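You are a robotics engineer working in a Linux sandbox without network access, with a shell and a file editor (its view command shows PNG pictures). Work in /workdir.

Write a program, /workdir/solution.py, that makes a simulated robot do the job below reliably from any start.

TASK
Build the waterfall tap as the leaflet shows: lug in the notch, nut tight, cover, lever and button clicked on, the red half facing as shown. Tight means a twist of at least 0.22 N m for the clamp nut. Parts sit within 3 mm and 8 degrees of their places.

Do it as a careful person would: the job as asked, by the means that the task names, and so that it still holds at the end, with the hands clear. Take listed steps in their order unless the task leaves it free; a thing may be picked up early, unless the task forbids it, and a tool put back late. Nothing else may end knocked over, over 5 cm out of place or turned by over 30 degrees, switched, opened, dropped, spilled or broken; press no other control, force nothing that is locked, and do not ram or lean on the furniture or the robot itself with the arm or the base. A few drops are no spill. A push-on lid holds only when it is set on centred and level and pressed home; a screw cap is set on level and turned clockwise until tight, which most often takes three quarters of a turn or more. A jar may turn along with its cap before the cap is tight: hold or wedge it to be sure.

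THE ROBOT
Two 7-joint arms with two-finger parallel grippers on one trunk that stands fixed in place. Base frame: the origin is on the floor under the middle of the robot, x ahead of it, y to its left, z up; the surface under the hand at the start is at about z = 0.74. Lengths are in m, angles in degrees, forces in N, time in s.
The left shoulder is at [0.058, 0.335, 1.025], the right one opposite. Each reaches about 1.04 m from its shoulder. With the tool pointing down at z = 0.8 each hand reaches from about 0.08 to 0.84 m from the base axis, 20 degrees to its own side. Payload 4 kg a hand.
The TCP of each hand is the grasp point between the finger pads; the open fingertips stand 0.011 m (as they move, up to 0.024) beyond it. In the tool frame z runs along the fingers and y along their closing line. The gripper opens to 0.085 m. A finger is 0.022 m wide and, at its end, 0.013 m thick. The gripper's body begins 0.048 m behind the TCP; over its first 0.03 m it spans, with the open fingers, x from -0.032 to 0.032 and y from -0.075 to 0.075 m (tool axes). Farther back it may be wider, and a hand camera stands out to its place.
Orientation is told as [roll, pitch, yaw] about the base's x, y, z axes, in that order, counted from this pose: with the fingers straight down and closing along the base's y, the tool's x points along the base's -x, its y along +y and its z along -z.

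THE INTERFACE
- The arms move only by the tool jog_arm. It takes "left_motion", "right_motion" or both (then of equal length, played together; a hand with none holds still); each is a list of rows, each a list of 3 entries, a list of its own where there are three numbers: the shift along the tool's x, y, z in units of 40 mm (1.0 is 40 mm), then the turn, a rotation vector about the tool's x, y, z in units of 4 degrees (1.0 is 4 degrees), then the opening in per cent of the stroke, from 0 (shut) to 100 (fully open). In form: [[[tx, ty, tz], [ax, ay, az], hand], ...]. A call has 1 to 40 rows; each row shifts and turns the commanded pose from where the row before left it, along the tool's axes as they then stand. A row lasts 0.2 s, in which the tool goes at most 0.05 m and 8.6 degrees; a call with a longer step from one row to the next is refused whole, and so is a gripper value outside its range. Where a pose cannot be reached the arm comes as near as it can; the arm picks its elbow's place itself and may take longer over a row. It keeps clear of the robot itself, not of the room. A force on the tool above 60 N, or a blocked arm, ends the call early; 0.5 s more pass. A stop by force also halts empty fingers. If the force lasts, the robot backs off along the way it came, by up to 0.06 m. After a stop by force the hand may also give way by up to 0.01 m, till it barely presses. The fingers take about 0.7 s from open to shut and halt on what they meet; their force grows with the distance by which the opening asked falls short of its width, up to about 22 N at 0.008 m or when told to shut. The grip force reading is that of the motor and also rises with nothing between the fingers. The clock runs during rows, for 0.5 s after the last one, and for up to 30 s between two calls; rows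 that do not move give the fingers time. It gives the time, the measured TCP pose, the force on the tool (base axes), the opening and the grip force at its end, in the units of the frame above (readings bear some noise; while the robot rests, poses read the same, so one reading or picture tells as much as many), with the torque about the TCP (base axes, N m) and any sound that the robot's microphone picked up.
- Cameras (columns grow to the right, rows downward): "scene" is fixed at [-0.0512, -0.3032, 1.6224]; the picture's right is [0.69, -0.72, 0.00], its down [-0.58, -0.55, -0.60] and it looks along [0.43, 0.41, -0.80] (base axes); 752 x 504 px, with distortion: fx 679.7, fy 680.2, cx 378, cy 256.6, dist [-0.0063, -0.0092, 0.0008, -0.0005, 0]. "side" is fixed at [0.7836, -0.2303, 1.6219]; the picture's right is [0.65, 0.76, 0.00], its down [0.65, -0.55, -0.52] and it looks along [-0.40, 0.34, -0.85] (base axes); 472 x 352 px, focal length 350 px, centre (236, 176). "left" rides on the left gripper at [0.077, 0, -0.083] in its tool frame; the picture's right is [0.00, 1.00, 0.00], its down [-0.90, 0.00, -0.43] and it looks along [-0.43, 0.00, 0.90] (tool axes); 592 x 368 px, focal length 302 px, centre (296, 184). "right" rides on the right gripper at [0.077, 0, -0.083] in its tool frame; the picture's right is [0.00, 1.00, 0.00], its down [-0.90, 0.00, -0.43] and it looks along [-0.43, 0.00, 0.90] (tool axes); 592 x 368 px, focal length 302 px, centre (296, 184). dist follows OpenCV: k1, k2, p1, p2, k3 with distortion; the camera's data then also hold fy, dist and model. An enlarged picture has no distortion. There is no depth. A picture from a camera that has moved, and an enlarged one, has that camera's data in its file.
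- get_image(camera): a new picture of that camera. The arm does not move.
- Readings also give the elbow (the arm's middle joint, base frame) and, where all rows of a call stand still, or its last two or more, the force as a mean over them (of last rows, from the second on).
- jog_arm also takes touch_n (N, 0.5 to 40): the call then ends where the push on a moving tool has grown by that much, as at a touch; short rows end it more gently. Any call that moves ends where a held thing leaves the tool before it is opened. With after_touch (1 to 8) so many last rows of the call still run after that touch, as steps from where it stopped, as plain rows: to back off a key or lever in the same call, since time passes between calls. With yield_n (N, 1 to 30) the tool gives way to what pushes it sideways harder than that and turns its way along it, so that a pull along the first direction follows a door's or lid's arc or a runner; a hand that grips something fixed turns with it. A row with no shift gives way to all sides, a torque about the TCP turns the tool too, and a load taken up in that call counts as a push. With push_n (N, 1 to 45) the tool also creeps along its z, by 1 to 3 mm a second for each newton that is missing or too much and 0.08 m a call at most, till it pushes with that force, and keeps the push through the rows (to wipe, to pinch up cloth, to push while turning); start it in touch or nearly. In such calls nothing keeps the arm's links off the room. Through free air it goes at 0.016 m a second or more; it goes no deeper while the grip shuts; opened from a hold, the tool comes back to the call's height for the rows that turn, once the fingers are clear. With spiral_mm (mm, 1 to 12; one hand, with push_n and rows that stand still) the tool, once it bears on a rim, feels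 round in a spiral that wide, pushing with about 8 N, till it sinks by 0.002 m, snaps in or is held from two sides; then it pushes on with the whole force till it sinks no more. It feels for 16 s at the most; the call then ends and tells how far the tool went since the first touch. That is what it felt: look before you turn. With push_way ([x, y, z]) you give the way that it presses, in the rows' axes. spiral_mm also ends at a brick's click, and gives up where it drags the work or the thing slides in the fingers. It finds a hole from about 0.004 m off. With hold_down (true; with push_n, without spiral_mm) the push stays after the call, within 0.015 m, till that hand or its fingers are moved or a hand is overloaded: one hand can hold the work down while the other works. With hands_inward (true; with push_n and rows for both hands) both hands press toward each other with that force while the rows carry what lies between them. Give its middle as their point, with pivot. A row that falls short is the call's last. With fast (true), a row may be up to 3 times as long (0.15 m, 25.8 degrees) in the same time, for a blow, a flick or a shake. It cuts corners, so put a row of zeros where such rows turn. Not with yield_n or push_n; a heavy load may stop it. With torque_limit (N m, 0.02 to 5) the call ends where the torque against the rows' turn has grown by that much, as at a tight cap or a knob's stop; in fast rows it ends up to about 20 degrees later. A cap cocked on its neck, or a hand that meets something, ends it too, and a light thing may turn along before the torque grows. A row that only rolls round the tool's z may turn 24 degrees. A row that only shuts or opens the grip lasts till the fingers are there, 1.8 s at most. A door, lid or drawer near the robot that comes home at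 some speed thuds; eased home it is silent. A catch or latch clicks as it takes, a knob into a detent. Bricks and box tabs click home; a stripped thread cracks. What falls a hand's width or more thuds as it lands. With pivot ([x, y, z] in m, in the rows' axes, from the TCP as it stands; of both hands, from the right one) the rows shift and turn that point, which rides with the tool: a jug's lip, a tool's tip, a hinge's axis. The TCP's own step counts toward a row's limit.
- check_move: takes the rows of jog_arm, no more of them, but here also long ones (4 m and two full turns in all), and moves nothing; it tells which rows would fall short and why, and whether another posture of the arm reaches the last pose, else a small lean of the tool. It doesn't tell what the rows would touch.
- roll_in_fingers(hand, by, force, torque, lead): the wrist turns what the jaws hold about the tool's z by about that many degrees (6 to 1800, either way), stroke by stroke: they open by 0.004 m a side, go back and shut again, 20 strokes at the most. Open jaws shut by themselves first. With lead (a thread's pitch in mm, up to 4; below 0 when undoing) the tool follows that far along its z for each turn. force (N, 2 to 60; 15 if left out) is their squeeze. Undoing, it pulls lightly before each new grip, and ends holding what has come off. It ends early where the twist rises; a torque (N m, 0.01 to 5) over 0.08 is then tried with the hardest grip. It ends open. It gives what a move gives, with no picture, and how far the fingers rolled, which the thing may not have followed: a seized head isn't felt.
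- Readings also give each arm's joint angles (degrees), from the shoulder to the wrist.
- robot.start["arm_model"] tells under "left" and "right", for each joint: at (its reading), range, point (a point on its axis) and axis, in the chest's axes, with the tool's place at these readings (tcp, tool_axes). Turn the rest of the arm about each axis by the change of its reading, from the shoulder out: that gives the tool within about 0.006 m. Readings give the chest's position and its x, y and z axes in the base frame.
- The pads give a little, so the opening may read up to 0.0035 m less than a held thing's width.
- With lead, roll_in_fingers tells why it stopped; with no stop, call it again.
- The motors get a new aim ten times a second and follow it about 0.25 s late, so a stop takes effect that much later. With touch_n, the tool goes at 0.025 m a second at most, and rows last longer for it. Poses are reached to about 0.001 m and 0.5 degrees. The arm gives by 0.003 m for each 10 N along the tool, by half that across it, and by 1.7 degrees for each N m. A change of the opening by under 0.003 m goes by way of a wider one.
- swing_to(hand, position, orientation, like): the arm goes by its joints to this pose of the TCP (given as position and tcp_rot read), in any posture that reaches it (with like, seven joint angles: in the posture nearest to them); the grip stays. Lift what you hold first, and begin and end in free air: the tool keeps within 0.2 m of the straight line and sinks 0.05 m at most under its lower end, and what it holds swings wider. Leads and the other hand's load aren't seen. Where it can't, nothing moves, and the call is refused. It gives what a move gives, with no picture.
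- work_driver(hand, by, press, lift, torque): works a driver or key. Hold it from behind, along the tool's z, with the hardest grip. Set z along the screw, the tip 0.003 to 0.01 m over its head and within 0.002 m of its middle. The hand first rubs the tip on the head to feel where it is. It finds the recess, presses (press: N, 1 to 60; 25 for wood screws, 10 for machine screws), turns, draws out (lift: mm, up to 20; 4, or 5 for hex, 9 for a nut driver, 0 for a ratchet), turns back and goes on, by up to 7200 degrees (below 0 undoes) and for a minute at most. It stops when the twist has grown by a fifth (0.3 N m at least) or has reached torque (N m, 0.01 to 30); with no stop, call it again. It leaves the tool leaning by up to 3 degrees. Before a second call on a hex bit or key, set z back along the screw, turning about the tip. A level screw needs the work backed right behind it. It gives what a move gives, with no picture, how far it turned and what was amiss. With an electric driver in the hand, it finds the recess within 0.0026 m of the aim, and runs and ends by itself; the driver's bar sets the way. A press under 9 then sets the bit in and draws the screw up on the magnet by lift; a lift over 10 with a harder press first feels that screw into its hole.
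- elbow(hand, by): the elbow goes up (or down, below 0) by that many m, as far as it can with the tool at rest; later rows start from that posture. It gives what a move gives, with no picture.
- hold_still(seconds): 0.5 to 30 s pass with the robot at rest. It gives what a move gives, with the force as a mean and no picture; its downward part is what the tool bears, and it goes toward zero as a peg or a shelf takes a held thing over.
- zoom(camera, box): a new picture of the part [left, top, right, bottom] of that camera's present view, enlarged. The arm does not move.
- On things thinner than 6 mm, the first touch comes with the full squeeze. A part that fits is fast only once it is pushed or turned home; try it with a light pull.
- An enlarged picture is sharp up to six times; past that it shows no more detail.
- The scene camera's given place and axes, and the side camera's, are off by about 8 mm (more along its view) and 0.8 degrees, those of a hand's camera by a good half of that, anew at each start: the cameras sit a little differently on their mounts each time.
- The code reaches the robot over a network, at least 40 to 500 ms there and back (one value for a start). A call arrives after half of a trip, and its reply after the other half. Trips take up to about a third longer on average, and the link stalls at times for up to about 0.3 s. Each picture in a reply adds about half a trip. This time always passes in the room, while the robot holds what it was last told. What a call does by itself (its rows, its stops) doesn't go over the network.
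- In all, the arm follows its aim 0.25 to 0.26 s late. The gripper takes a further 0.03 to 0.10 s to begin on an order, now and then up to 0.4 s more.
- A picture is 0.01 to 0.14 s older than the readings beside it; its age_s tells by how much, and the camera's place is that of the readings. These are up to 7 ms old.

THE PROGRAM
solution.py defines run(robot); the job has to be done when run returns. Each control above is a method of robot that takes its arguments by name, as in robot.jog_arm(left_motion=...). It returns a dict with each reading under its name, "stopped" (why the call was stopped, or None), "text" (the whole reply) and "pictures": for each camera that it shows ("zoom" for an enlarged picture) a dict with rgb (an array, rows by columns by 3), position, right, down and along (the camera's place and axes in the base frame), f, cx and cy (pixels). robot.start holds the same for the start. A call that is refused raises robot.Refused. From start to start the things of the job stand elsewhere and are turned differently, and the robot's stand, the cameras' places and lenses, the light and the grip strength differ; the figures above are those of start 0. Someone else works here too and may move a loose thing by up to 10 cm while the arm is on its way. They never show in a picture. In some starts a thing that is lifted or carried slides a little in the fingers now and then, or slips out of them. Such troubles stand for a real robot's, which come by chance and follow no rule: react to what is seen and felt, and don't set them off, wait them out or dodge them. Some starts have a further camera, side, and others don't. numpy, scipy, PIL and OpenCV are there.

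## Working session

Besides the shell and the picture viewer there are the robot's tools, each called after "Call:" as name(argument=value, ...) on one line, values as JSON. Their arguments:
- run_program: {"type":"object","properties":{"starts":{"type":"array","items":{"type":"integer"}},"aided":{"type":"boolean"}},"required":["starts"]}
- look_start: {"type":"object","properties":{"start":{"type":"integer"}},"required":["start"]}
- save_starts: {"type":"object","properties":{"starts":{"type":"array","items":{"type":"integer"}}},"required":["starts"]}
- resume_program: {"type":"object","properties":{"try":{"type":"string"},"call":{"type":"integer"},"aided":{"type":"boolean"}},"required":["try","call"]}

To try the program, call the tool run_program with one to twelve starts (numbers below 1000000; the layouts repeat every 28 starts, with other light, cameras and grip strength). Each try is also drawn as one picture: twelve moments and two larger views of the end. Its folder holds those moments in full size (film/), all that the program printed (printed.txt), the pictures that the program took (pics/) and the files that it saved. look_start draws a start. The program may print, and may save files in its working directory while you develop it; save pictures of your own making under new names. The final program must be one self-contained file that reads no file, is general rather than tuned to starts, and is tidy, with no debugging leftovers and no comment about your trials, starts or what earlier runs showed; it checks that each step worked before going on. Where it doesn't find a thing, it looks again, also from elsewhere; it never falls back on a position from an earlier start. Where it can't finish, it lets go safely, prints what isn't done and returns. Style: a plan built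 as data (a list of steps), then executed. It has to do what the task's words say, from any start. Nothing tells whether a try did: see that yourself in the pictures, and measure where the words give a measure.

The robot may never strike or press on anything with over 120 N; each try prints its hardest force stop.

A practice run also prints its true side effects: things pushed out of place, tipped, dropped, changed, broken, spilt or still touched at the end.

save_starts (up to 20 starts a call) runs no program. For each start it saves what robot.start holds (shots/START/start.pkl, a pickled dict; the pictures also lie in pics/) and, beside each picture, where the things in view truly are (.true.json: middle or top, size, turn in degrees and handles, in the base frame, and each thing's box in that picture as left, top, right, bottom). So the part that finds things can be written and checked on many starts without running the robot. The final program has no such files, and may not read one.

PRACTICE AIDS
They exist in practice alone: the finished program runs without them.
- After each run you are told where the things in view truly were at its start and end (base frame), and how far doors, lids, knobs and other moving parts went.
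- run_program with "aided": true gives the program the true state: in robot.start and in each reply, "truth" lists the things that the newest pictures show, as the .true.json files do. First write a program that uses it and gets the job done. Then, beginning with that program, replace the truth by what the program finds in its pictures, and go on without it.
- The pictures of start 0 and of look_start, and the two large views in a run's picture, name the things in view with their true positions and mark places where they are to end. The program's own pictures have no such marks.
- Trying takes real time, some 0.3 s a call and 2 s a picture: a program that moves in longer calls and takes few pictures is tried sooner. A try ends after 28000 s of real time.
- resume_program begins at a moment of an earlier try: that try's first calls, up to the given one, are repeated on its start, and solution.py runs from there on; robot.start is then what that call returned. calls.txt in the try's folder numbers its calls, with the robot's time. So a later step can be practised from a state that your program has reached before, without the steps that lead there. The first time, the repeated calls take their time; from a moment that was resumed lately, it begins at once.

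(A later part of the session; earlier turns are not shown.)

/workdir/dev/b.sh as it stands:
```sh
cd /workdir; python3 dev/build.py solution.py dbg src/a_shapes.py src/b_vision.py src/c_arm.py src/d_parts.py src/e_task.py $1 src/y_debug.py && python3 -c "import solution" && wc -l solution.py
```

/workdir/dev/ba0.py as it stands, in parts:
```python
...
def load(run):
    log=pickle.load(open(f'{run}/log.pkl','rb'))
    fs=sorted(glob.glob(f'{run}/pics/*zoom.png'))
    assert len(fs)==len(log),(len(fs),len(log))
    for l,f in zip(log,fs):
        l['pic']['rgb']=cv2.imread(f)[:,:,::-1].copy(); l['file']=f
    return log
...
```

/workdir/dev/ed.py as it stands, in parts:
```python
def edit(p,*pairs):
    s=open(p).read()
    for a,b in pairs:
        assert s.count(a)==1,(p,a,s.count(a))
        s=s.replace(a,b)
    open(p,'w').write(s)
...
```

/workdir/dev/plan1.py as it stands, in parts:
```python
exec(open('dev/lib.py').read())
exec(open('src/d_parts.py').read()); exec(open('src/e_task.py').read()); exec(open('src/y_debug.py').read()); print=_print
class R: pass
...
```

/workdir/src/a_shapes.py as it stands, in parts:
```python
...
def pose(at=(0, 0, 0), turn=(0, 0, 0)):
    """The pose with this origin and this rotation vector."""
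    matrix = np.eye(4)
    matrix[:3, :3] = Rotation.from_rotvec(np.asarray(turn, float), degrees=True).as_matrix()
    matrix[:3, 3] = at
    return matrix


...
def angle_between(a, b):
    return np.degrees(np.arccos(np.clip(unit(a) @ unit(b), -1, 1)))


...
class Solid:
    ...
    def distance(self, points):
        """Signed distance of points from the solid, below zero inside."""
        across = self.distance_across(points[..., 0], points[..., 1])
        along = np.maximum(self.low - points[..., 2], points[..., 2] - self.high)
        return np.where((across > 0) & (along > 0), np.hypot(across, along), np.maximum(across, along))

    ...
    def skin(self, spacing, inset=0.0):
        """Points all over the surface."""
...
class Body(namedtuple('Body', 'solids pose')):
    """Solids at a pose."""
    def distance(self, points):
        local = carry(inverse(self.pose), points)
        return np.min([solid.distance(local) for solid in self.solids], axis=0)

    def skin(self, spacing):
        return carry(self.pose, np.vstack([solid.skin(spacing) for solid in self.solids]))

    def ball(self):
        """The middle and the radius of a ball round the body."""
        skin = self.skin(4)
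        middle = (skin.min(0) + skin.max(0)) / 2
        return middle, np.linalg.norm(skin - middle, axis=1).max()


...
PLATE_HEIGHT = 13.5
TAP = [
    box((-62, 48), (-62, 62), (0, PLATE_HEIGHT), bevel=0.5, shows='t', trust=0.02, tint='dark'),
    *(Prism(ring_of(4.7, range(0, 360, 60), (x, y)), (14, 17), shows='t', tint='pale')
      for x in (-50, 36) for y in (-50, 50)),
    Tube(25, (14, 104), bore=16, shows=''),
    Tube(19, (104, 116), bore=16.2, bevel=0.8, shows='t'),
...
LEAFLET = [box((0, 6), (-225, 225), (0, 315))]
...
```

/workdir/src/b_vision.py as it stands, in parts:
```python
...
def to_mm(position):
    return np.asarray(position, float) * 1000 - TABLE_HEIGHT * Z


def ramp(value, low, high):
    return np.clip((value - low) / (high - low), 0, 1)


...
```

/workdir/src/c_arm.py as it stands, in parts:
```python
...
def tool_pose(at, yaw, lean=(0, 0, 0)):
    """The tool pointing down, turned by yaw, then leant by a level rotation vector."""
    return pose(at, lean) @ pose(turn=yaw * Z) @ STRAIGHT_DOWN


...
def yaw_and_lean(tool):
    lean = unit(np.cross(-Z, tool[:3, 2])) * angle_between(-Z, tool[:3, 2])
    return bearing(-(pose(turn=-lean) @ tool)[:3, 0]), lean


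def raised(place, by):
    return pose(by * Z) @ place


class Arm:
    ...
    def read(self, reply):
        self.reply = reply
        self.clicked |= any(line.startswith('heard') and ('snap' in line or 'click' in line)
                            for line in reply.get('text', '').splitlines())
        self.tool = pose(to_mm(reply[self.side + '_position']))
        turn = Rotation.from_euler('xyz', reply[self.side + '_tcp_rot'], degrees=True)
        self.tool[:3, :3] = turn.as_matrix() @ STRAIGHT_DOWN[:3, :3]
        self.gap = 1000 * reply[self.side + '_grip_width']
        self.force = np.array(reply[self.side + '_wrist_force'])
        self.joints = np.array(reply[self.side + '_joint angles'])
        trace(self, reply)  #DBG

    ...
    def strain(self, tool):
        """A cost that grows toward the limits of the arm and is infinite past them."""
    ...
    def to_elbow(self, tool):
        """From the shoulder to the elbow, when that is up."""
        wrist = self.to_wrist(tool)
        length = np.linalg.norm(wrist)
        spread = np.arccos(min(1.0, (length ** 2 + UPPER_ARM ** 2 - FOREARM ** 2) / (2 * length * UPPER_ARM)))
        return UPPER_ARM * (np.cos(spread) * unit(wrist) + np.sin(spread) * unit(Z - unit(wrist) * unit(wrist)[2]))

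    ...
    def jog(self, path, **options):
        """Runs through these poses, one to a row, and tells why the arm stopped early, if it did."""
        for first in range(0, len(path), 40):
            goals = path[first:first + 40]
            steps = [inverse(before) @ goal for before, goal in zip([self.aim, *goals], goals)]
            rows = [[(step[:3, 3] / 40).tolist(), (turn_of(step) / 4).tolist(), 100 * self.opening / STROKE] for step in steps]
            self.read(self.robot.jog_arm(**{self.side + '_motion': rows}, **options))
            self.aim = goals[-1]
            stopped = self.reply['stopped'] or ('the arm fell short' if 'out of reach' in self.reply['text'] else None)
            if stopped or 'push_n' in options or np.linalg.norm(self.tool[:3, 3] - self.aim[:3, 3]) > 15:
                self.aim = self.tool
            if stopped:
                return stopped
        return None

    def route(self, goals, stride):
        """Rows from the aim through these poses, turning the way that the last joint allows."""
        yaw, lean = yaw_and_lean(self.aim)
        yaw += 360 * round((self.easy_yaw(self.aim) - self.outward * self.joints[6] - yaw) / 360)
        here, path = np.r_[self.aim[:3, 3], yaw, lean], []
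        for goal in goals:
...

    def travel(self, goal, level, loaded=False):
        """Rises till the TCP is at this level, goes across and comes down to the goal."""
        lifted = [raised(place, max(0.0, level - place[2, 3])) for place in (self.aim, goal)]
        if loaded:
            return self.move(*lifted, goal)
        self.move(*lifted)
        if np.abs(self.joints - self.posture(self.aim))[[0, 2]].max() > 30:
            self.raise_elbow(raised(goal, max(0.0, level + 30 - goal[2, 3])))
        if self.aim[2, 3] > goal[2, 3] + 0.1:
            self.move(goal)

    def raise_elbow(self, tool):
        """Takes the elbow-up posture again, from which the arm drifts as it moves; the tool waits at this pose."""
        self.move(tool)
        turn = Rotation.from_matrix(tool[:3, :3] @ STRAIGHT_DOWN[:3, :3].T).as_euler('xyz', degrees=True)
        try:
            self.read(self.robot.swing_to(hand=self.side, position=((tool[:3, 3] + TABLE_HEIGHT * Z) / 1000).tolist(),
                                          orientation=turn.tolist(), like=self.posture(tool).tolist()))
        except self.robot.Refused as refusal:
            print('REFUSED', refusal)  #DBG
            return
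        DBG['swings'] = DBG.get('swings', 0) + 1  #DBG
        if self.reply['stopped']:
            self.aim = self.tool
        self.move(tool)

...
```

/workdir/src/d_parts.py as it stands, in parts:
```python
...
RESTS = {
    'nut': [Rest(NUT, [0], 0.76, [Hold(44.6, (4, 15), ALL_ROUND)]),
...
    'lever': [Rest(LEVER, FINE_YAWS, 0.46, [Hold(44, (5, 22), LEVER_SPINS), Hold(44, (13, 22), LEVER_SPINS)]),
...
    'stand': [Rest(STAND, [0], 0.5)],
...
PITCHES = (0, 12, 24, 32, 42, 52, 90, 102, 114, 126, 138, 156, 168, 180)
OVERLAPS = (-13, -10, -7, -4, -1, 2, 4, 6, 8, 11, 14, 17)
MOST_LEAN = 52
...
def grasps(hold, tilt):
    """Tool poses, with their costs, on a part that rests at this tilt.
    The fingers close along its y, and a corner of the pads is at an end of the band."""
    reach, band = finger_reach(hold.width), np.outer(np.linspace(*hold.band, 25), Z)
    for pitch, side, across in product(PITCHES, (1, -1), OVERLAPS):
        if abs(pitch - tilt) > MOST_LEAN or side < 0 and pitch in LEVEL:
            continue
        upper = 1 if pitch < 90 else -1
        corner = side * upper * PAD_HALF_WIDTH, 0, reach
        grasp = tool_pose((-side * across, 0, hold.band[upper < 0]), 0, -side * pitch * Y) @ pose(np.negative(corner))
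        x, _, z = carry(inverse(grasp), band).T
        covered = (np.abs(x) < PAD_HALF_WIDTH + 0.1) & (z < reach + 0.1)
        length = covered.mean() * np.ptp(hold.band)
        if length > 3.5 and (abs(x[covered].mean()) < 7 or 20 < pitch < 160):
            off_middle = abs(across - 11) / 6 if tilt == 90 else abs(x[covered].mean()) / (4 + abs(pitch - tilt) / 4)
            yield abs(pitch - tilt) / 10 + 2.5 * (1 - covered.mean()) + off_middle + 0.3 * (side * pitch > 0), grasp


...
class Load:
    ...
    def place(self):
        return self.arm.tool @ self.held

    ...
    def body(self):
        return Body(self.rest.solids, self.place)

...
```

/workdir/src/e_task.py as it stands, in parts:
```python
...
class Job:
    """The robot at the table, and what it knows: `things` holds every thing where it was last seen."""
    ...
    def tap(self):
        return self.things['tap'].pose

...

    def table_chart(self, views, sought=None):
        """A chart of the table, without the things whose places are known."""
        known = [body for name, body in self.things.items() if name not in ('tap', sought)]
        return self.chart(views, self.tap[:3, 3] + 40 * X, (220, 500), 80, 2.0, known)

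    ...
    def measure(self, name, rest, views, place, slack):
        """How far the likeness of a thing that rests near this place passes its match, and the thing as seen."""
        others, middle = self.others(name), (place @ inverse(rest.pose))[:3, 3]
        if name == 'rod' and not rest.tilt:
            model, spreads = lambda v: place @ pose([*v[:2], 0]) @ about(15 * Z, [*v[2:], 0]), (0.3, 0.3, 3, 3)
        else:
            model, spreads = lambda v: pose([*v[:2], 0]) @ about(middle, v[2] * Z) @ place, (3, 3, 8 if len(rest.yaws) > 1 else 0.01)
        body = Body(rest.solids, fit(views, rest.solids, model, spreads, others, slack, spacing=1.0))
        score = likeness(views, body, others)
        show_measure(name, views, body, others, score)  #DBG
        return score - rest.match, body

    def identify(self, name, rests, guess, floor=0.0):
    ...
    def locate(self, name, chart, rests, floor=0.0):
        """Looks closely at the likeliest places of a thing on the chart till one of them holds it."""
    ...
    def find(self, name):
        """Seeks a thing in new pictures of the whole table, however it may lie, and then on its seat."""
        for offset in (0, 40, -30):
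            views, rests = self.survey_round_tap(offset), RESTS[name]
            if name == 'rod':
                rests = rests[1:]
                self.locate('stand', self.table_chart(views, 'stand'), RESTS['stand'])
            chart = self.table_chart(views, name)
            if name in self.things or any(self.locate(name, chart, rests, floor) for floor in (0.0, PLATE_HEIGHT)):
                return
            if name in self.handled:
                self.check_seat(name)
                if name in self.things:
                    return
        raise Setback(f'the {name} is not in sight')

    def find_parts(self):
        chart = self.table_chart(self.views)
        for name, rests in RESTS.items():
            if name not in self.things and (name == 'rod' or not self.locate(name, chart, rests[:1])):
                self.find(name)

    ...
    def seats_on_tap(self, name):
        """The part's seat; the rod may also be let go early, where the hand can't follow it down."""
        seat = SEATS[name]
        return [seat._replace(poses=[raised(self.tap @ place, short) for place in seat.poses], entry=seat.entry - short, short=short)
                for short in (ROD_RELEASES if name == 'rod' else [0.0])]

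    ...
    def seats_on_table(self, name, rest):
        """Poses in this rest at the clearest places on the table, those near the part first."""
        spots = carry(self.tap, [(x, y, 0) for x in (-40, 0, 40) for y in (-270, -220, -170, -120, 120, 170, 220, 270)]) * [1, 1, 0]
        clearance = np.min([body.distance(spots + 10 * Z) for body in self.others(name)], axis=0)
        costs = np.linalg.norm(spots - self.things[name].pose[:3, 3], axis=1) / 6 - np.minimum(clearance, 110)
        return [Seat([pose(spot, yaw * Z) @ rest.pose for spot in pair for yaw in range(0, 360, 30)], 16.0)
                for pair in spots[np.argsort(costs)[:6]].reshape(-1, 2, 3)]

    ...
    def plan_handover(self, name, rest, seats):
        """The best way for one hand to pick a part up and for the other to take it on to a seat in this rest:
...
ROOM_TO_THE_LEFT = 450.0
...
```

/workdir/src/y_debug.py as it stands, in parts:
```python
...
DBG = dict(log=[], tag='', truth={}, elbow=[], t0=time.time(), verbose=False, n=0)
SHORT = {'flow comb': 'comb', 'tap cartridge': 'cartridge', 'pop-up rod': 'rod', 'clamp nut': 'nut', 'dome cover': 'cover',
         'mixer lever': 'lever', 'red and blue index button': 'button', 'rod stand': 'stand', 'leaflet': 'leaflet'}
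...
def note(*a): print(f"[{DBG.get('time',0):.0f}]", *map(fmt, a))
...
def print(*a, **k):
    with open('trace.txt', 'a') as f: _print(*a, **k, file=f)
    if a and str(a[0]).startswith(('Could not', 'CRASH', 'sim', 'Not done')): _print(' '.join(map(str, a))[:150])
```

```bash
cd /workdir; cat > /tmp/e6.py <<'E'
exec(open('dev/ed.py').read())
edit('src/c_arm.py',("""        self.force = np.array(reply[self.side + '_wrist_force'])
""","""        self.force = np.array(reply[self.side + '_wrist_force'])  #DBG
        self.elbow = to_mm(reply[self.side + '_elbow'])
"""),
("""        \"\"\"Runs through these poses, one to a row, and tells why the arm stopped early, if it did.\"\"\"
        for first in range(0, len(path), 40):
            goals = path[first:first + 40]
""","""        \"\"\"Runs through these poses, one to a row, and tells why the arm stopped early, if it did.
        As the tool leans, the elbow drifts outward, so it is raised again on the way.\"\"\"
        while path:
            count = next((i for i, tool in enumerate(path[:40]) if angle_between(tool[:3, 2], path[0][:3, 2]) > 15), 40)
            goals, path = path[:count], path[count:]
"""),
("""                return stopped
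        return None
""","""                return stopped
            sag = (self.shoulder + self.to_elbow(self.tool) - self.elbow)[2]
            if path and sag > 10:
                before = self.elbow, self.joints  #DBG
                self.read(self.robot.elbow(hand=self.side, by=sag / 1000))
                note('  elbow', self.side, sag, *before, self.elbow, self.joints, self.tool[:3, 3] - self.aim[:3, 3], self.reply['stopped'])  #DBG
        return None
"""),
("""    def travel(self, goal, level, loaded=False):
        \"\"\"Rises till the TCP is at this level, goes across and comes down to the goal.\"\"\"
        lifted = [raised(place, max(0.0, level - place[2, 3])) for place in (self.aim, goal)]
""","""    def overhead(self, tool, level):
        \"\"\"The pose raised to this level, and as much more upright as the arm's reach asks.\"\"\"
        yaw, lean = yaw_and_lean(tool)
        options = [tool_pose([*tool[:2, 3], max(level, tool[2, 3])], yaw, share * lean) for share in (1, 0.75, 0.5, 0.25, 0)]
        return next((option for option in options if self.strain(option) < np.inf), options[0]) if level > tool[2, 3] else tool

    def travel(self, goal, level, loaded=False):
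        \"\"\"Rises till the TCP is at this level, goes across and comes down to the goal.\"\"\"
        lifted = [self.overhead(place, level) for place in (self.aim, goal)]
"""),
("self.raise_elbow(raised(goal, max(0.0, level + 30 - goal[2, 3])))","self.change_posture(self.overhead(goal, level + 30))"),
("def raise_elbow(","def change_posture("))
edit('src/d_parts.py',("abs(across - 11) / 6 if tilt == 90","abs(across + 10) / 4 if tilt == 90"),("(-13, -10, -7, -4, -1, 2,","(-13, -10, -7, -4, -3, -1, 2,"))
edit('src/e_task.py',('''    def table_chart(self, views, sought=None):
        """A chart of the table, without the things whose places are known."""
        known = [body for name, body in self.things.items() if name not in ('tap', sought)]
''','''    def table_chart(self, views, *shown):
        """A chart of the table, without the things whose places are known, bar those to be shown."""
        known = [body for name, body in self.things.items() if name not in shown]
'''),
("""            chart = self.table_chart(views, name)
            if name in self.things or any(self.locate(name, chart, rests, floor) for floor in (0.0, PLATE_HEIGHT)):
                return
""","""            if (name in self.things or self.locate(name, self.table_chart(views), rests)
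                    or self.locate(name, self.table_chart(views, 'tap'), rests, PLATE_HEIGHT)):
                return
"""),
("chart = self.table_chart(self.views)\n","chart = self.table_chart(self.views, 'tap')\n"),
("""        return score - rest.match, body
""","""        overlap = max(-other.distance(body.skin(3)).min() for other in others)
        return score - rest.match - ramp(overlap, 2.5, 5), body
"""))
E
python3 /tmp/e6.py
cat > dev/replay.py <<'E'
exec(open('dev/plan1.py').read().split("if __name__")[0])
def rest_of(k,p):
    return min(RESTS[k],key=lambda r:np.abs(r.pose[2,:3]-p[2,:3]).sum())
def one(arg):
    r,name,t=arg.split(':'); D=pickle.load(open(f'runs/{r}/log.pkl','rb')); n=int(r.split('start')[1])%28
    l=[l for l in D['log'] if l['time']<=float(t)+1 and 'things' in l][-1]
    rb=R(); rb.start=pickle.load(open(f'shots/{n}/start.pkl','rb')); job=Job(rb); DBG['job']=job
    for k,p in l['things'].items():
        if k in RESTS: job.rests[k]=rest_of(k,p)
        job.things[k]=Body({'tap':TAP,'leaflet':LEAFLET}.get(k) or job.rests[k].solids,p)
    job.arms[0].leftmost=job.tap[1,3]+ROOM_TO_THE_LEFT
    _,V,_=load(f'runs/{r}',None,D['mounts']) if 0 else (0,0,0)
    c=to_mm([x for x in l['truth'] if SHORT[x['name']]==name][0]['centre'])
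    p=min((p for k,p in l['bodies'] if k==name and rest_of(k,p).tilt==90 and p[2,3]<12),key=lambda p:np.linalg.norm(Body(rest_of(name,p).solids,p).ball()[0]-c))
    rest=job.rests[name]=rest_of(name,p); b=job.things[name]=Body(rest.solids,p); L=[]
    globals()['note']=lambda *a:L.append(' '.join(map(fmt,a)))
    gaps={k:round(o.distance(b.skin(3)).min()) for k,o in job.things.items() if k!=name}
    job.plan_handover(name,RESTS[name][0],job.seats_on_tap(name) if name=='rod' else job.seats_on_table(name,RESTS[name][0]))
    return f"{arg} {(p[:2,3]-job.tap[:2,3]).round()} { {k:g for k,g in gaps.items() if g<70} } {L[-1][:60]}"
if __name__=='__main__':
    from multiprocessing import Pool
    for o in Pool(2).map(one,sys.argv[1:],1): print(o)
E
export OMP_NUM_THREADS=1 OPENBLAS_NUM_THREADS=1; python3 dev/replay.py 030_start41:comb:1176 030_start41:button:1288 030_start49:rod:1816 030_start52:comb:1073 030_start52:button:1169 030_start42:comb:888
```

```text
030_start41:comb:1176 [-124.  -63.] {'tap': 53} handover comb None
030_start41:button:1288 [  39. -174.] {'cartridge': 52, 'lever': 65} handover button None
030_start49:rod:1816 [ 43. 229.] {'stand': 69, 'button': 15} handover rod None
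030_start52:comb:1073 [-10. 281.] {'nut': 16} handover comb None
030_start52:button:1169 [ -19. -235.] {'lever': 14} handover button None
030_start42:comb:888 [  0. 182.] {'cartridge': 40, 'nut': 21} handover comb 50 cost 26.93 giver right room 5.00 postures [
```

```bash
cd /workdir; ls; wc -l src/*; cat src/c_arm.py
```

```text
dev
pics
runs
shots
solution.py
src
src_v1
src_v2
src_v3
src_v4
start0
v
  285 src/a_shapes.py
  307 src/b_vision.py
  246 src/c_arm.py
  192 src/d_parts.py
  610 src/e_task.py
   81 src/y_debug.py
 1721 total


# ---------------------------------------------------------------- the arms

STRAIGHT_DOWN = pose(turn=180 * Y)
STROKE = 85.0
WRIST_BACK = 309.5
UPPER_ARM, FOREARM = 421.0, 314.0
ARM_LENGTH = (290.0, 728.0)
TRUNK_FRONT = 190.0
GUARD_FORCE = 6.0


class Setback(Exception):
    """A step went wrong in a way that another attempt may mend."""


def tool_pose(at, yaw, lean=(0, 0, 0)):
    """The tool pointing down, turned by yaw, then leant by a level rotation vector."""
    return pose(at, lean) @ pose(turn=yaw * Z) @ STRAIGHT_DOWN


def sighting(target, distance, yaw, slant, lean):
    """The tool pose from which the camera sees the target `slant` degrees off the tool's axis."""
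    return tool_pose(target, yaw, lean) @ pose(-CAMERA_PLACE - distance * heading(90 + slant)[[0, 2, 1]])


def yaw_and_lean(tool):
    lean = unit(np.cross(-Z, tool[:3, 2])) * angle_between(-Z, tool[:3, 2])
    return bearing(-(pose(turn=-lean) @ tool)[:3, 0]), lean


def raised(place, by):
    return pose(by * Z) @ place


class Arm:
    """One arm with its gripper and camera. `tool` is its measured pose, `aim` the commanded one."""

    def __init__(self, robot, side):
        self.robot, self.side = robot, side
        self.outward = 1 if side == 'left' else -1
        chest, axes = robot.start['chest position'], np.array(robot.start['chest axes'])
        self.shoulder = to_mm(chest + robot.start['arm_model'][side]['point'][1] @ axes)
        self.mount, self.clicked, self.leftmost = np.zeros(6), False, np.inf
        self.read(robot.start)
        self.aim, self.opening = self.tool, min(self.gap, STROKE)

    def read(self, reply):
        self.reply = reply
        self.clicked |= any(line.startswith('heard') and ('snap' in line or 'click' in line)
                            for line in reply.get('text', '').splitlines())
        self.tool = pose(to_mm(reply[self.side + '_position']))
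        turn = Rotation.from_euler('xyz', reply[self.side + '_tcp_rot'], degrees=True)
        self.tool[:3, :3] = turn.as_matrix() @ STRAIGHT_DOWN[:3, :3]
        self.gap = 1000 * reply[self.side + '_grip_width']
        self.force = np.array(reply[self.side + '_wrist_force'])  #DBG
        self.elbow = to_mm(reply[self.side + '_elbow'])
        self.joints = np.array(reply[self.side + '_joint angles'])
        trace(self, reply)  #DBG

    # What the arm can reach

    def to_wrist(self, tool):
        return carry(tool, -WRIST_BACK * Z) - self.shoulder

    def easy_yaw(self, tool):
        """The yaw at which the last joint is in the middle of its range."""
        return bearing(self.to_wrist(tool)) + 180 - 12 * self.outward

    def twist(self, tool):
        """How far the pose turns the last joint from the middle of its range."""
        return (yaw_and_lean(tool)[0] - self.easy_yaw(tool) + 180) % 360 - 180

    def strain(self, tool):
        """A cost that grows toward the limits of the arm and is infinite past them."""
        length, twist = np.linalg.norm(self.to_wrist(tool)), abs(self.twist(tool))
        wrist = carry(tool, -WRIST_BACK * Z)
        if twist > 148 or not ARM_LENGTH[0] < length < ARM_LENGTH[1]:
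            return np.inf
        if min(tool[0, 3], wrist[0]) < TRUNK_FRONT or wrist[1] > self.leftmost:
            return np.inf
        roll, flex, turn = np.abs(self.posture(tool)[4:])
        if not 15 < flex < 112 or turn > 150:
            return np.inf
        return (length / 500 + 2 * ramp(length, 690, 730) + ramp(length, 360, 290) + ramp(max(twist, turn), 60, 160)
                + ramp(flex, 100, 115) + ramp(flex, 45, 15) + ramp(roll, 90, 120))

    def to_elbow(self, tool):
        """From the shoulder to the elbow, when that is up."""
        wrist = self.to_wrist(tool)
        length = np.linalg.norm(wrist)
        spread = np.arccos(min(1.0, (length ** 2 + UPPER_ARM ** 2 - FOREARM ** 2) / (2 * length * UPPER_ARM)))
        return UPPER_ARM * (np.cos(spread) * unit(wrist) + np.sin(spread) * unit(Z - unit(wrist) * unit(wrist)[2]))

    def posture(self, tool):
        """Roughly the joint angles that reach the pose with the elbow up."""
        wrist, elbow = self.to_wrist(tool), self.to_elbow(tool)
        forearm, hinge = unit(wrist - elbow), heading(bearing(wrist) + 90)
        knuckle = unit(np.cross(forearm, tool[:3, 2]))
        turn = bearing([-knuckle @ tool[:3, 1], knuckle @ tool[:3, 0]]) + 12 * self.outward
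        turn = self.twist(tool) + (turn - self.twist(tool) + 180) % 360 - 180
        return np.array([-self.outward * bearing(wrist), bearing([elbow[2], elbow @ heading(bearing(wrist))]), 0,
                         angle_between(elbow, forearm), self.outward * bearing([knuckle @ hinge, knuckle @ np.cross(forearm, hinge)]),
                         angle_between(forearm, tool[:3, 2]), -self.outward * turn])

    def bones(self, tool):
        """Points along the arm at this pose, from the palm to the elbow."""
        ends = carry(tool, -70 * Z), self.shoulder + self.to_elbow(tool)
        return np.vstack([np.linspace(self.shoulder + self.to_wrist(tool), end, 7) for end in ends])

    def nearness(self, tool, bones):
        """A cost for coming near the other arm's bones, infinite where the arms might meet."""
        apart = np.linalg.norm(self.bones(tool)[:, None] - bones, axis=2).min()
        return np.inf if apart < 170 else 2 * ramp(apart, 240, 170)

    def nearest_yaw(self, at, yaw):
        """The yaw nearest to this one that the arm takes with ease at a place."""
        upright = tool_pose(at, yaw)
        return self.easy_yaw(upright) + np.clip(self.twist(upright), -90, 90)

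    # Moving

    def jog(self, path, **options):
        """Runs through these poses, one to a row, and tells why the arm stopped early, if it did.
        As the tool leans, the elbow drifts outward, so it is raised again on the way."""
        while path:
            count = next((i for i, tool in enumerate(path[:40]) if angle_between(tool[:3, 2], path[0][:3, 2]) > 15), 40)
            goals, path = path[:count], path[count:]
            steps = [inverse(before) @ goal for before, goal in zip([self.aim, *goals], goals)]
            rows = [[(step[:3, 3] / 40).tolist(), (turn_of(step) / 4).tolist(), 100 * self.opening / STROKE] for step in steps]
            self.read(self.robot.jog_arm(**{self.side + '_motion': rows}, **options))
            self.aim = goals[-1]
            stopped = self.reply['stopped'] or ('the arm fell short' if 'out of reach' in self.reply['text'] else None)
            if stopped or 'push_n' in options or np.linalg.norm(self.tool[:3, 3] - self.aim[:3, 3]) > 15:
                self.aim = self.tool
            if stopped:
                return stopped
            sag = (self.shoulder + self.to_elbow(self.tool) - self.elbow)[2]
            if path and sag > 10:
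                before = self.elbow, self.joints  #DBG
                self.read(self.robot.elbow(hand=self.side, by=sag / 1000))
                note('  elbow', self.side, sag, *before, self.elbow, self.joints, self.tool[:3, 3] - self.aim[:3, 3], self.reply['stopped'])  #DBG
        return None

    def route(self, goals, stride):
        """Rows from the aim through these poses, turning the way that the last joint allows."""
        yaw, lean = yaw_and_lean(self.aim)
        yaw += 360 * round((self.easy_yaw(self.aim) - self.outward * self.joints[6] - yaw) / 360)
        here, path = np.r_[self.aim[:3, 3], yaw, lean], []
        for goal in goals:
            there = np.r_[goal[:3, 3], self.easy_yaw(goal) + self.twist(goal), yaw_and_lean(goal)[1]]
            change = there - here
            if np.linalg.norm(change[:2]) < 1 and abs(change[3]) > 355:
                change[3] -= 360 * np.sign(change[3])
            rows = max(np.linalg.norm(change[:3]) / stride, (abs(change[3]) + np.linalg.norm(change[4:])) / 8)
            for share in np.linspace(0, 1, int(np.ceil(rows - 0.01)) + 1)[1:]:
                now = here + share * change
                path.append(tool_pose(now[:3], now[3], now[4:]))
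            here = here + change
        return path

    def move(self, *goals, stride=35.0, **options):
        """Goes through these poses and comes to rest at the last."""
        stopped = self.jog(self.route(goals, stride) + [goals[-1]] * 3, **options)
        if stopped:
            raise Setback(stopped)

    def overhead(self, tool, level):
        """The pose raised to this level, and as much more upright as the arm's reach asks."""
        yaw, lean = yaw_and_lean(tool)
        options = [tool_pose([*tool[:2, 3], max(level, tool[2, 3])], yaw, share * lean) for share in (1, 0.75, 0.5, 0.25, 0)]
        return next((option for option in options if self.strain(option) < np.inf), options[0]) if level > tool[2, 3] else tool

    def travel(self, goal, level, loaded=False):
        """Rises till the TCP is at this level, goes across and comes down to the goal."""
        lifted = [self.overhead(place, level) for place in (self.aim, goal)]
        if loaded:
            return self.move(*lifted, goal)
        self.move(*lifted)
        if np.abs(self.joints - self.posture(self.aim))[[0, 2]].max() > 30:
            self.change_posture(self.overhead(goal, level + 30))
        if self.aim[2, 3] > goal[2, 3] + 0.1:
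            self.move(goal)

    def change_posture(self, tool):
        """Takes the elbow-up posture again, from which the arm drifts as it moves; the tool waits at this pose."""
        self.move(tool)
        turn = Rotation.from_matrix(tool[:3, :3] @ STRAIGHT_DOWN[:3, :3].T).as_euler('xyz', degrees=True)
        try:
            self.read(self.robot.swing_to(hand=self.side, position=((tool[:3, 3] + TABLE_HEIGHT * Z) / 1000).tolist(),
                                          orientation=turn.tolist(), like=self.posture(tool).tolist()))
        except self.robot.Refused as refusal:
            print('REFUSED', refusal)  #DBG
            return
        DBG['swings'] = DBG.get('swings', 0) + 1  #DBG
        if self.reply['stopped']:
            self.aim = self.tool
        self.move(tool)

    def settle(self, goal, point):
        """Goes gently to the goal, then corrects by the measured pose till this point of the tool is in place."""
        self.move(goal, stride=5.0, touch_n=GUARD_FORCE)
        for _ in range(5):
            miss = carry(goal, point) - carry(self.tool, point)
            if np.linalg.norm(miss * [1, 1, 0.3]) < 0.2:
                break
            self.move(pose(0.8 * miss) @ self.aim)
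        DBG.setdefault('turns', []).append(np.linalg.norm(turn_of(inverse(goal) @ self.tool)))  #DBG

    def lower(self, depth, force, stride=2.0):
        """Goes straight down till it has gone this deep or pushes with this force; tells whether it touched."""
        goal = raised(self.aim, -depth)
        return bool(self.jog(self.route([goal], stride) + [goal] * 2, touch_n=force))

    def set_opening(self, opening):
        self.opening = float(np.clip(opening, 0, STROKE))
        return self.jog([self.aim])

    # Looking

    def viewpoint(self, target, distance, twist, slant, lean=(0, 0, 0)):
        """A pose for looking at the target, leant toward the shoulder as far as the arm's length asks."""
        toward_shoulder = unit(np.cross(Z, self.shoulder - target))
        for extra in range(0, 50, 4):
            leaning = lean + extra * toward_shoulder
            tool = sighting(target, distance, self.easy_yaw(tool_pose(target, 0, leaning)) + twist, slant, leaning)
            if np.linalg.norm(self.to_wrist(tool)) < ARM_LENGTH[1] - 25:
                break
        return tool

    def look(self, target=None, radius=None):
        """A picture of all that is in view, or an enlarged one of a ball round the target."""
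        if target is None:
            reply = self.robot.get_image(camera=self.side)
        else:
            lens = self.robot.start['pictures'][self.side]
            size = np.array(lens['rgb'].shape[1::-1])
            socket = self.tool @ pose(CAMERA_PLACE) @ pose(self.mount[:3], self.mount[3:])
            local = carry(inverse(socket), target) @ CAMERA_AXES
            middle = (lens['cx'], lens['cy']) + lens['f'] * local[:2] / local[2]
            half = size / 2 * np.clip(2 * lens['f'] * radius / local[2] / size[1], 1 / 6, 1)
            middle = np.clip(middle, half, size - half)
            reply = self.robot.zoom(camera=self.side, box=[int(round(v)) for v in (*(middle - half), *(middle + half))])
        record(self, reply)  #DBG
        return View(reply['pictures'][self.side if target is None else 'zoom'], self.tool, self.gap, self.mount)
```

```bash
cd /workdir; cat src/d_parts.py
```

```text
# ---------------------------------------------------------------- the parts and how to hold them

Hold = namedtuple('Hold', 'width band spins')
Hold.__doc__ = """The fingers shut to `width` on a band of heights, at any of these turns about the part's z."""

Rest = namedtuple('Rest', 'solids yaws match holds tilt pose', defaults=[(), 0, pose()])
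Rest.__doc__ = """A way in which a thing rests on the table, with its z `tilt` degrees off the vertical.
It is sought at these yaws and counts as found from a likeness of `match`."""

Seat = namedtuple('Seat', 'poses entry clicks keyed short', defaults=[False, False, 0.0])
Seat.__doc__ = """Poses in which a part may be let go, `short` of the bottom; it first meets the seat `entry` higher.
On a keyed seat it matters which way the part faces."""

Move = namedtuple('Move', 'cost arm hold opening pick goal seat')

ALL_ROUND = range(0, 360, 15)
FINE_YAWS = range(0, 360, 6)
LEVEL, CROSSWISE, LEVER_SPINS = (0, 180), (90, 270), (0, 25, 155, 180, 205, 335)


def tilted(tilt, middle, height):
    """A part tilted about its y, with the point `middle` of its axis this high over the origin."""
    return pose(height * Z, tilt * Y) @ pose(-middle * Z)


def on_tap(at, yaws):
    return [pose(at, yaw * Z) for yaw in yaws]


RESTS = {
    'nut': [Rest(NUT, [0], 0.76, [Hold(44.6, (4, 15), ALL_ROUND)]),
            Rest(FALLEN_NUT, [0], 0.76, [Hold(44.6, (0, 12), ALL_ROUND)], 180, tilted(180, 16.1, 0))],
    'lever': [Rest(LEVER, FINE_YAWS, 0.46, [Hold(44, (5, 22), LEVER_SPINS), Hold(44, (13, 22), LEVER_SPINS)]),
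              Rest(FALLEN_LEVER, FINE_YAWS, 0.5, [Hold(44, (0, 10), LEVER_SPINS)], 180, tilted(180, 24.1, 0))],
    'stand': [Rest(STAND, [0], 0.5)],
    'cover': [Rest(COVER, [0], 0.48, [Hold(50, (4, 16), ALL_ROUND)]),
              Rest(FALLEN_COVER, [0], 0.5, [Hold(50, (0, 12), ALL_ROUND)], 180, tilted(180, 24.7, 0))],
    'cartridge': [Rest(CARTRIDGE, range(0, 360, 12), 0.48, [Hold(21, (44, 57), ALL_ROUND)]),
                  Rest(FALLEN_CARTRIDGE, FINE_YAWS, 0.5, [Hold(30, (4, 28), LEVEL)], 90, tilted(90, 25, 15))],
    'button': [Rest(BUTTON, range(0, 360, 12), 0.44, [Hold(19, (7, 14), ALL_ROUND)]),
               Rest(FALLEN_BUTTON, range(0, 360, 12), 0.53, [], 65, tilted(65, 0, 6)),
               Rest(FALLEN_BUTTON, range(0, 360, 12), 0.53, [Hold(13.2, (0, 5), LEVEL)], 90, tilted(90, 8, 9.5)),
               Rest(FALLEN_BUTTON, [0], 0.56, [Hold(13.2, (0, 5), ALL_ROUND)], 180, tilted(180, 14.8, 0))],
    'comb': [Rest(COMB, range(0, 180, 10), 0.46, [Hold(12, (16, 27), CROSSWISE), Hold(32, (16.5, 27), LEVEL)]),
             Rest(FALLEN_COMB, FINE_YAWS, 0.56, [Hold(32, (0, 13), LEVEL)], 90, tilted(90, 13.5, 6)),
             Rest(FALLEN_COMB, FINE_YAWS, 0.45, [Hold(12, (0, 13), CROSSWISE)], 90, tilted(90, 13.5, 16) @ pose(turn=90 * Z)),
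             Rest(FALLEN_COMB, range(0, 180, 6), 0.56, [Hold(32, (0, 13), LEVEL)], 180, tilted(180, 27, 0))],
    'rod': [Rest(ROD, [0], 0.45, [Hold(14, (77, 90), ALL_ROUND)]),
            Rest(FALLEN_ROD, range(0, 360, 3), 0.37, [Hold(6, (44, 66), LEVEL)], 90, tilted(87, 50, 5.6))],
}
SEATS = {
    'comb': Seat(on_tap((75, 0, 62), LEVEL), 14),
    'cartridge': Seat(on_tap(76 * Z, [0]), 40, keyed=True),
    'nut': Seat(on_tap(111 * Z, ALL_ROUND), 10),
    'cover': Seat(on_tap(104 * Z, ALL_ROUND), 18, clicks=True),
    'lever': Seat(on_tap(133 * Z, [0]), 15, clicks=True, keyed=True),
    'button': Seat(on_tap(151 * Z, [0]), 6, clicks=True, keyed=True),
    'rod': Seat(on_tap((-42, 0, 14), ALL_ROUND), 39),
}
ROD_IN_STAND = pose(4 * Z)
ROD_RELEASES = (0.0, 20.0, 28.0)
NUT_TRAVEL, NUT_TORQUE = 6.0, 0.3
PAD_HALF_WIDTH = 11.0
FINGER_PLAYS = (16.0, 8.0)
PITCHES = (0, 12, 24, 32, 42, 52, 90, 102, 114, 126, 138, 156, 168, 180)
OVERLAPS = (-13, -10, -7, -4, -3, -1, 2, 4, 6, 8, 11, 14, 17)
MOST_LEAN = 52
HOVER = 70.0


def grasps(hold, tilt):
    """Tool poses, with their costs, on a part that rests at this tilt.
    The fingers close along its y, and a corner of the pads is at an end of the band."""
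    reach, band = finger_reach(hold.width), np.outer(np.linspace(*hold.band, 25), Z)
    for pitch, side, across in product(PITCHES, (1, -1), OVERLAPS):
        if abs(pitch - tilt) > MOST_LEAN or side < 0 and pitch in LEVEL:
            continue
        upper = 1 if pitch < 90 else -1
        corner = side * upper * PAD_HALF_WIDTH, 0, reach
        grasp = tool_pose((-side * across, 0, hold.band[upper < 0]), 0, -side * pitch * Y) @ pose(np.negative(corner))
        x, _, z = carry(inverse(grasp), band).T
        covered = (np.abs(x) < PAD_HALF_WIDTH + 0.1) & (z < reach + 0.1)
        length = covered.mean() * np.ptp(hold.band)
        if length > 3.5 and (abs(x[covered].mean()) < 7 or 20 < pitch < 160):
            off_middle = abs(across + 10) / 4 if tilt == 90 else abs(x[covered].mean()) / (4 + abs(pitch - tilt) / 4)
            yield abs(pitch - tilt) / 10 + 2.5 * (1 - covered.mean()) + off_middle + 0.3 * (side * pitch > 0), grasp


def room_between(one, other):
    """The least distance between two hands that come to the same part, open or shut."""
    gaps = product((one.hold.width, one.opening), (other.hold.width, other.opening), (0, 20))
    return min(Body(hand_solids(first), one.pick).distance(carry(other.pick @ pose(-back * Z), hand_skin(second))).min()
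               for first, second, back in gaps)


def meetings(give, take, spot):
    """Poses of a part at this spot in the air, with their costs, at which two hands hold it from either side."""
    axis = Rotation.align_vectors(give.pick[:3, 2] - take.pick[:3, 2], Z)[0].as_rotvec(degrees=True)
    for slope, swing, roll in product((90, 65, 115, 45, 135), (0, 25, -25), range(0, 360, 30)):
        place = tool_pose(spot, roll, -give.arm.outward * slope * heading(swing)) @ inverse(pose(take.pick[:3, 3], axis))
        tools = [(move.arm, place @ move.pick @ pose(-back * Z)) for move in (give, take) for back in (0, HOVER)]
        leans = np.array([angle_between(tool[:3, 2], -Z) for _, tool in tools])
        if leans.max() < 97:
            yield sum(arm.strain(tool) for arm, tool in tools) / 2 + np.ptp(leans) / 60 + abs(swing) / 50, place


def way_out(tool, lift):
    """From a grasp straight up by `lift`, then back along the fingers."""
    return [tool, raised(tool, lift), raised(tool, lift) @ pose(-HOVER * Z)]


@lru_cache
def hand_skin(gap):
    solids = hand_solids(gap)
    return np.vstack([Body(solids[:10], pose()).skin(4), Body(solids[10:], pose()).skin(10)])


def both_ways(most, step):
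    return np.arange(-most, most + step / 2, step)


class Clutter:
    """Everything that a hand must keep clear of, as points."""

    def __init__(self, bodies):
        self.bodies = bodies
        skins = [body.skin(12 if body.solids is LEAFLET else 4) for body in bodies]
        self.tree = cKDTree(np.vstack(skins))
        self.owners = np.repeat(np.arange(len(bodies)), [len(skin) for skin in skins])

    def room(self, tool, hand):
        """The distance of the hand's skin from the nearest thing, up to 12 mm."""
        skin = carry(tool, hand)
        far, nearest = self.tree.query(skin, distance_upper_bound=14)
        near = far < min(14, far.min() + 4)
        return min([12, *(self.bodies[i].distance(skin[near]).min() for i in set(self.owners[nearest[near]]))])

    def crowding(self, tool, lift, hand):
        """A cost for the hand's way to and from this pose, infinite where it would touch a thing or the table."""
        _, lifted, hover = way_out(tool, lift)
        way = [raised(tool, 6), lifted, lifted @ pose(-HOVER / 3 * Z), lifted @ pose(-HOVER / 1.5 * Z), hover]
        if carry(tool, hand)[:, 2].min() < 1.9 or self.room(tool, hand) < 0.7:
            return np.inf
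        room = min(self.room(place, hand) for place in way)
        return np.inf if room < 2.5 else 4 * ramp(room, 6.5, 2.5) ** 2 + ramp(room, 12, 6)

    def hidden(self, points, tool):
        """The share of these points that the camera can't see from this tool pose."""
        return 1 - in_sight(points, carry(tool, CAMERA_PLACE), self.bodies).mean()


class Load:
    """A part in the fingers. `held` is its pose in the tool's frame, `home` a pose at which it can be put back."""

    def __init__(self, name, rest, move, place, home):
        self.name, self.rest, self.move, self.home, self.arm = name, rest, move, home, move.arm
        self.held = self.taken = inverse(move.arm.tool) @ place
        self.slip = np.zeros(4)

    @property
    def place(self):
        return self.arm.tool @ self.held

    @property
    def body(self):
        return Body(self.rest.solids, self.place)

    def tool_for(self, goal, above=0.0):
        return raised(goal, above) @ inverse(self.held)

    def track(self, views, others):
        """Measures how the part lies in the fingers, in which it may slide down and the rod may swing.
        The first view is the holding hand's own."""
        solids, tool = self.rest.solids, self.arm.tool
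        pinch = carry(tool @ self.taken, np.mean(self.move.hold.band) * Z)
        swing = 16.0 if self.name == 'rod' else 0.0

        def model(slip):
            return pose(slip[0] * tool[:3, 1] + slip[1] * Z) @ about(pinch, tool[:3, :2] @ slip[2:]) @ tool @ self.taken

        slips = np.array(list(product(both_ways(1.5, 0.5), np.arange(-12, 1.3, 0.6), [0], both_ways(swing, 0.5))))
        changes = np.abs(slips - self.slip).sum(1)
        slips = slips[changes.argsort()]
        self.slip = slips[np.argmax(scan(views, solids, [model(slip) for slip in slips], others) - 0.004 * np.sort(changes))]
        seen = fit(views if swing else views[:1], solids, lambda change: model(self.slip + change),
                   (0.5, 0.5, 0.01 + swing / 60, 0.01 + swing / 16), others, slack=0.5, spacing=0.8)
        show_load(self, views, seen, others, self.slip)  #DBG
        if likeness(views, Body(solids, seen), others) < 0.5 * self.rest.match:
            raise Setback(f'the {self.name} is not seen in the fingers')
        self.held = inverse(tool) @ seen
```

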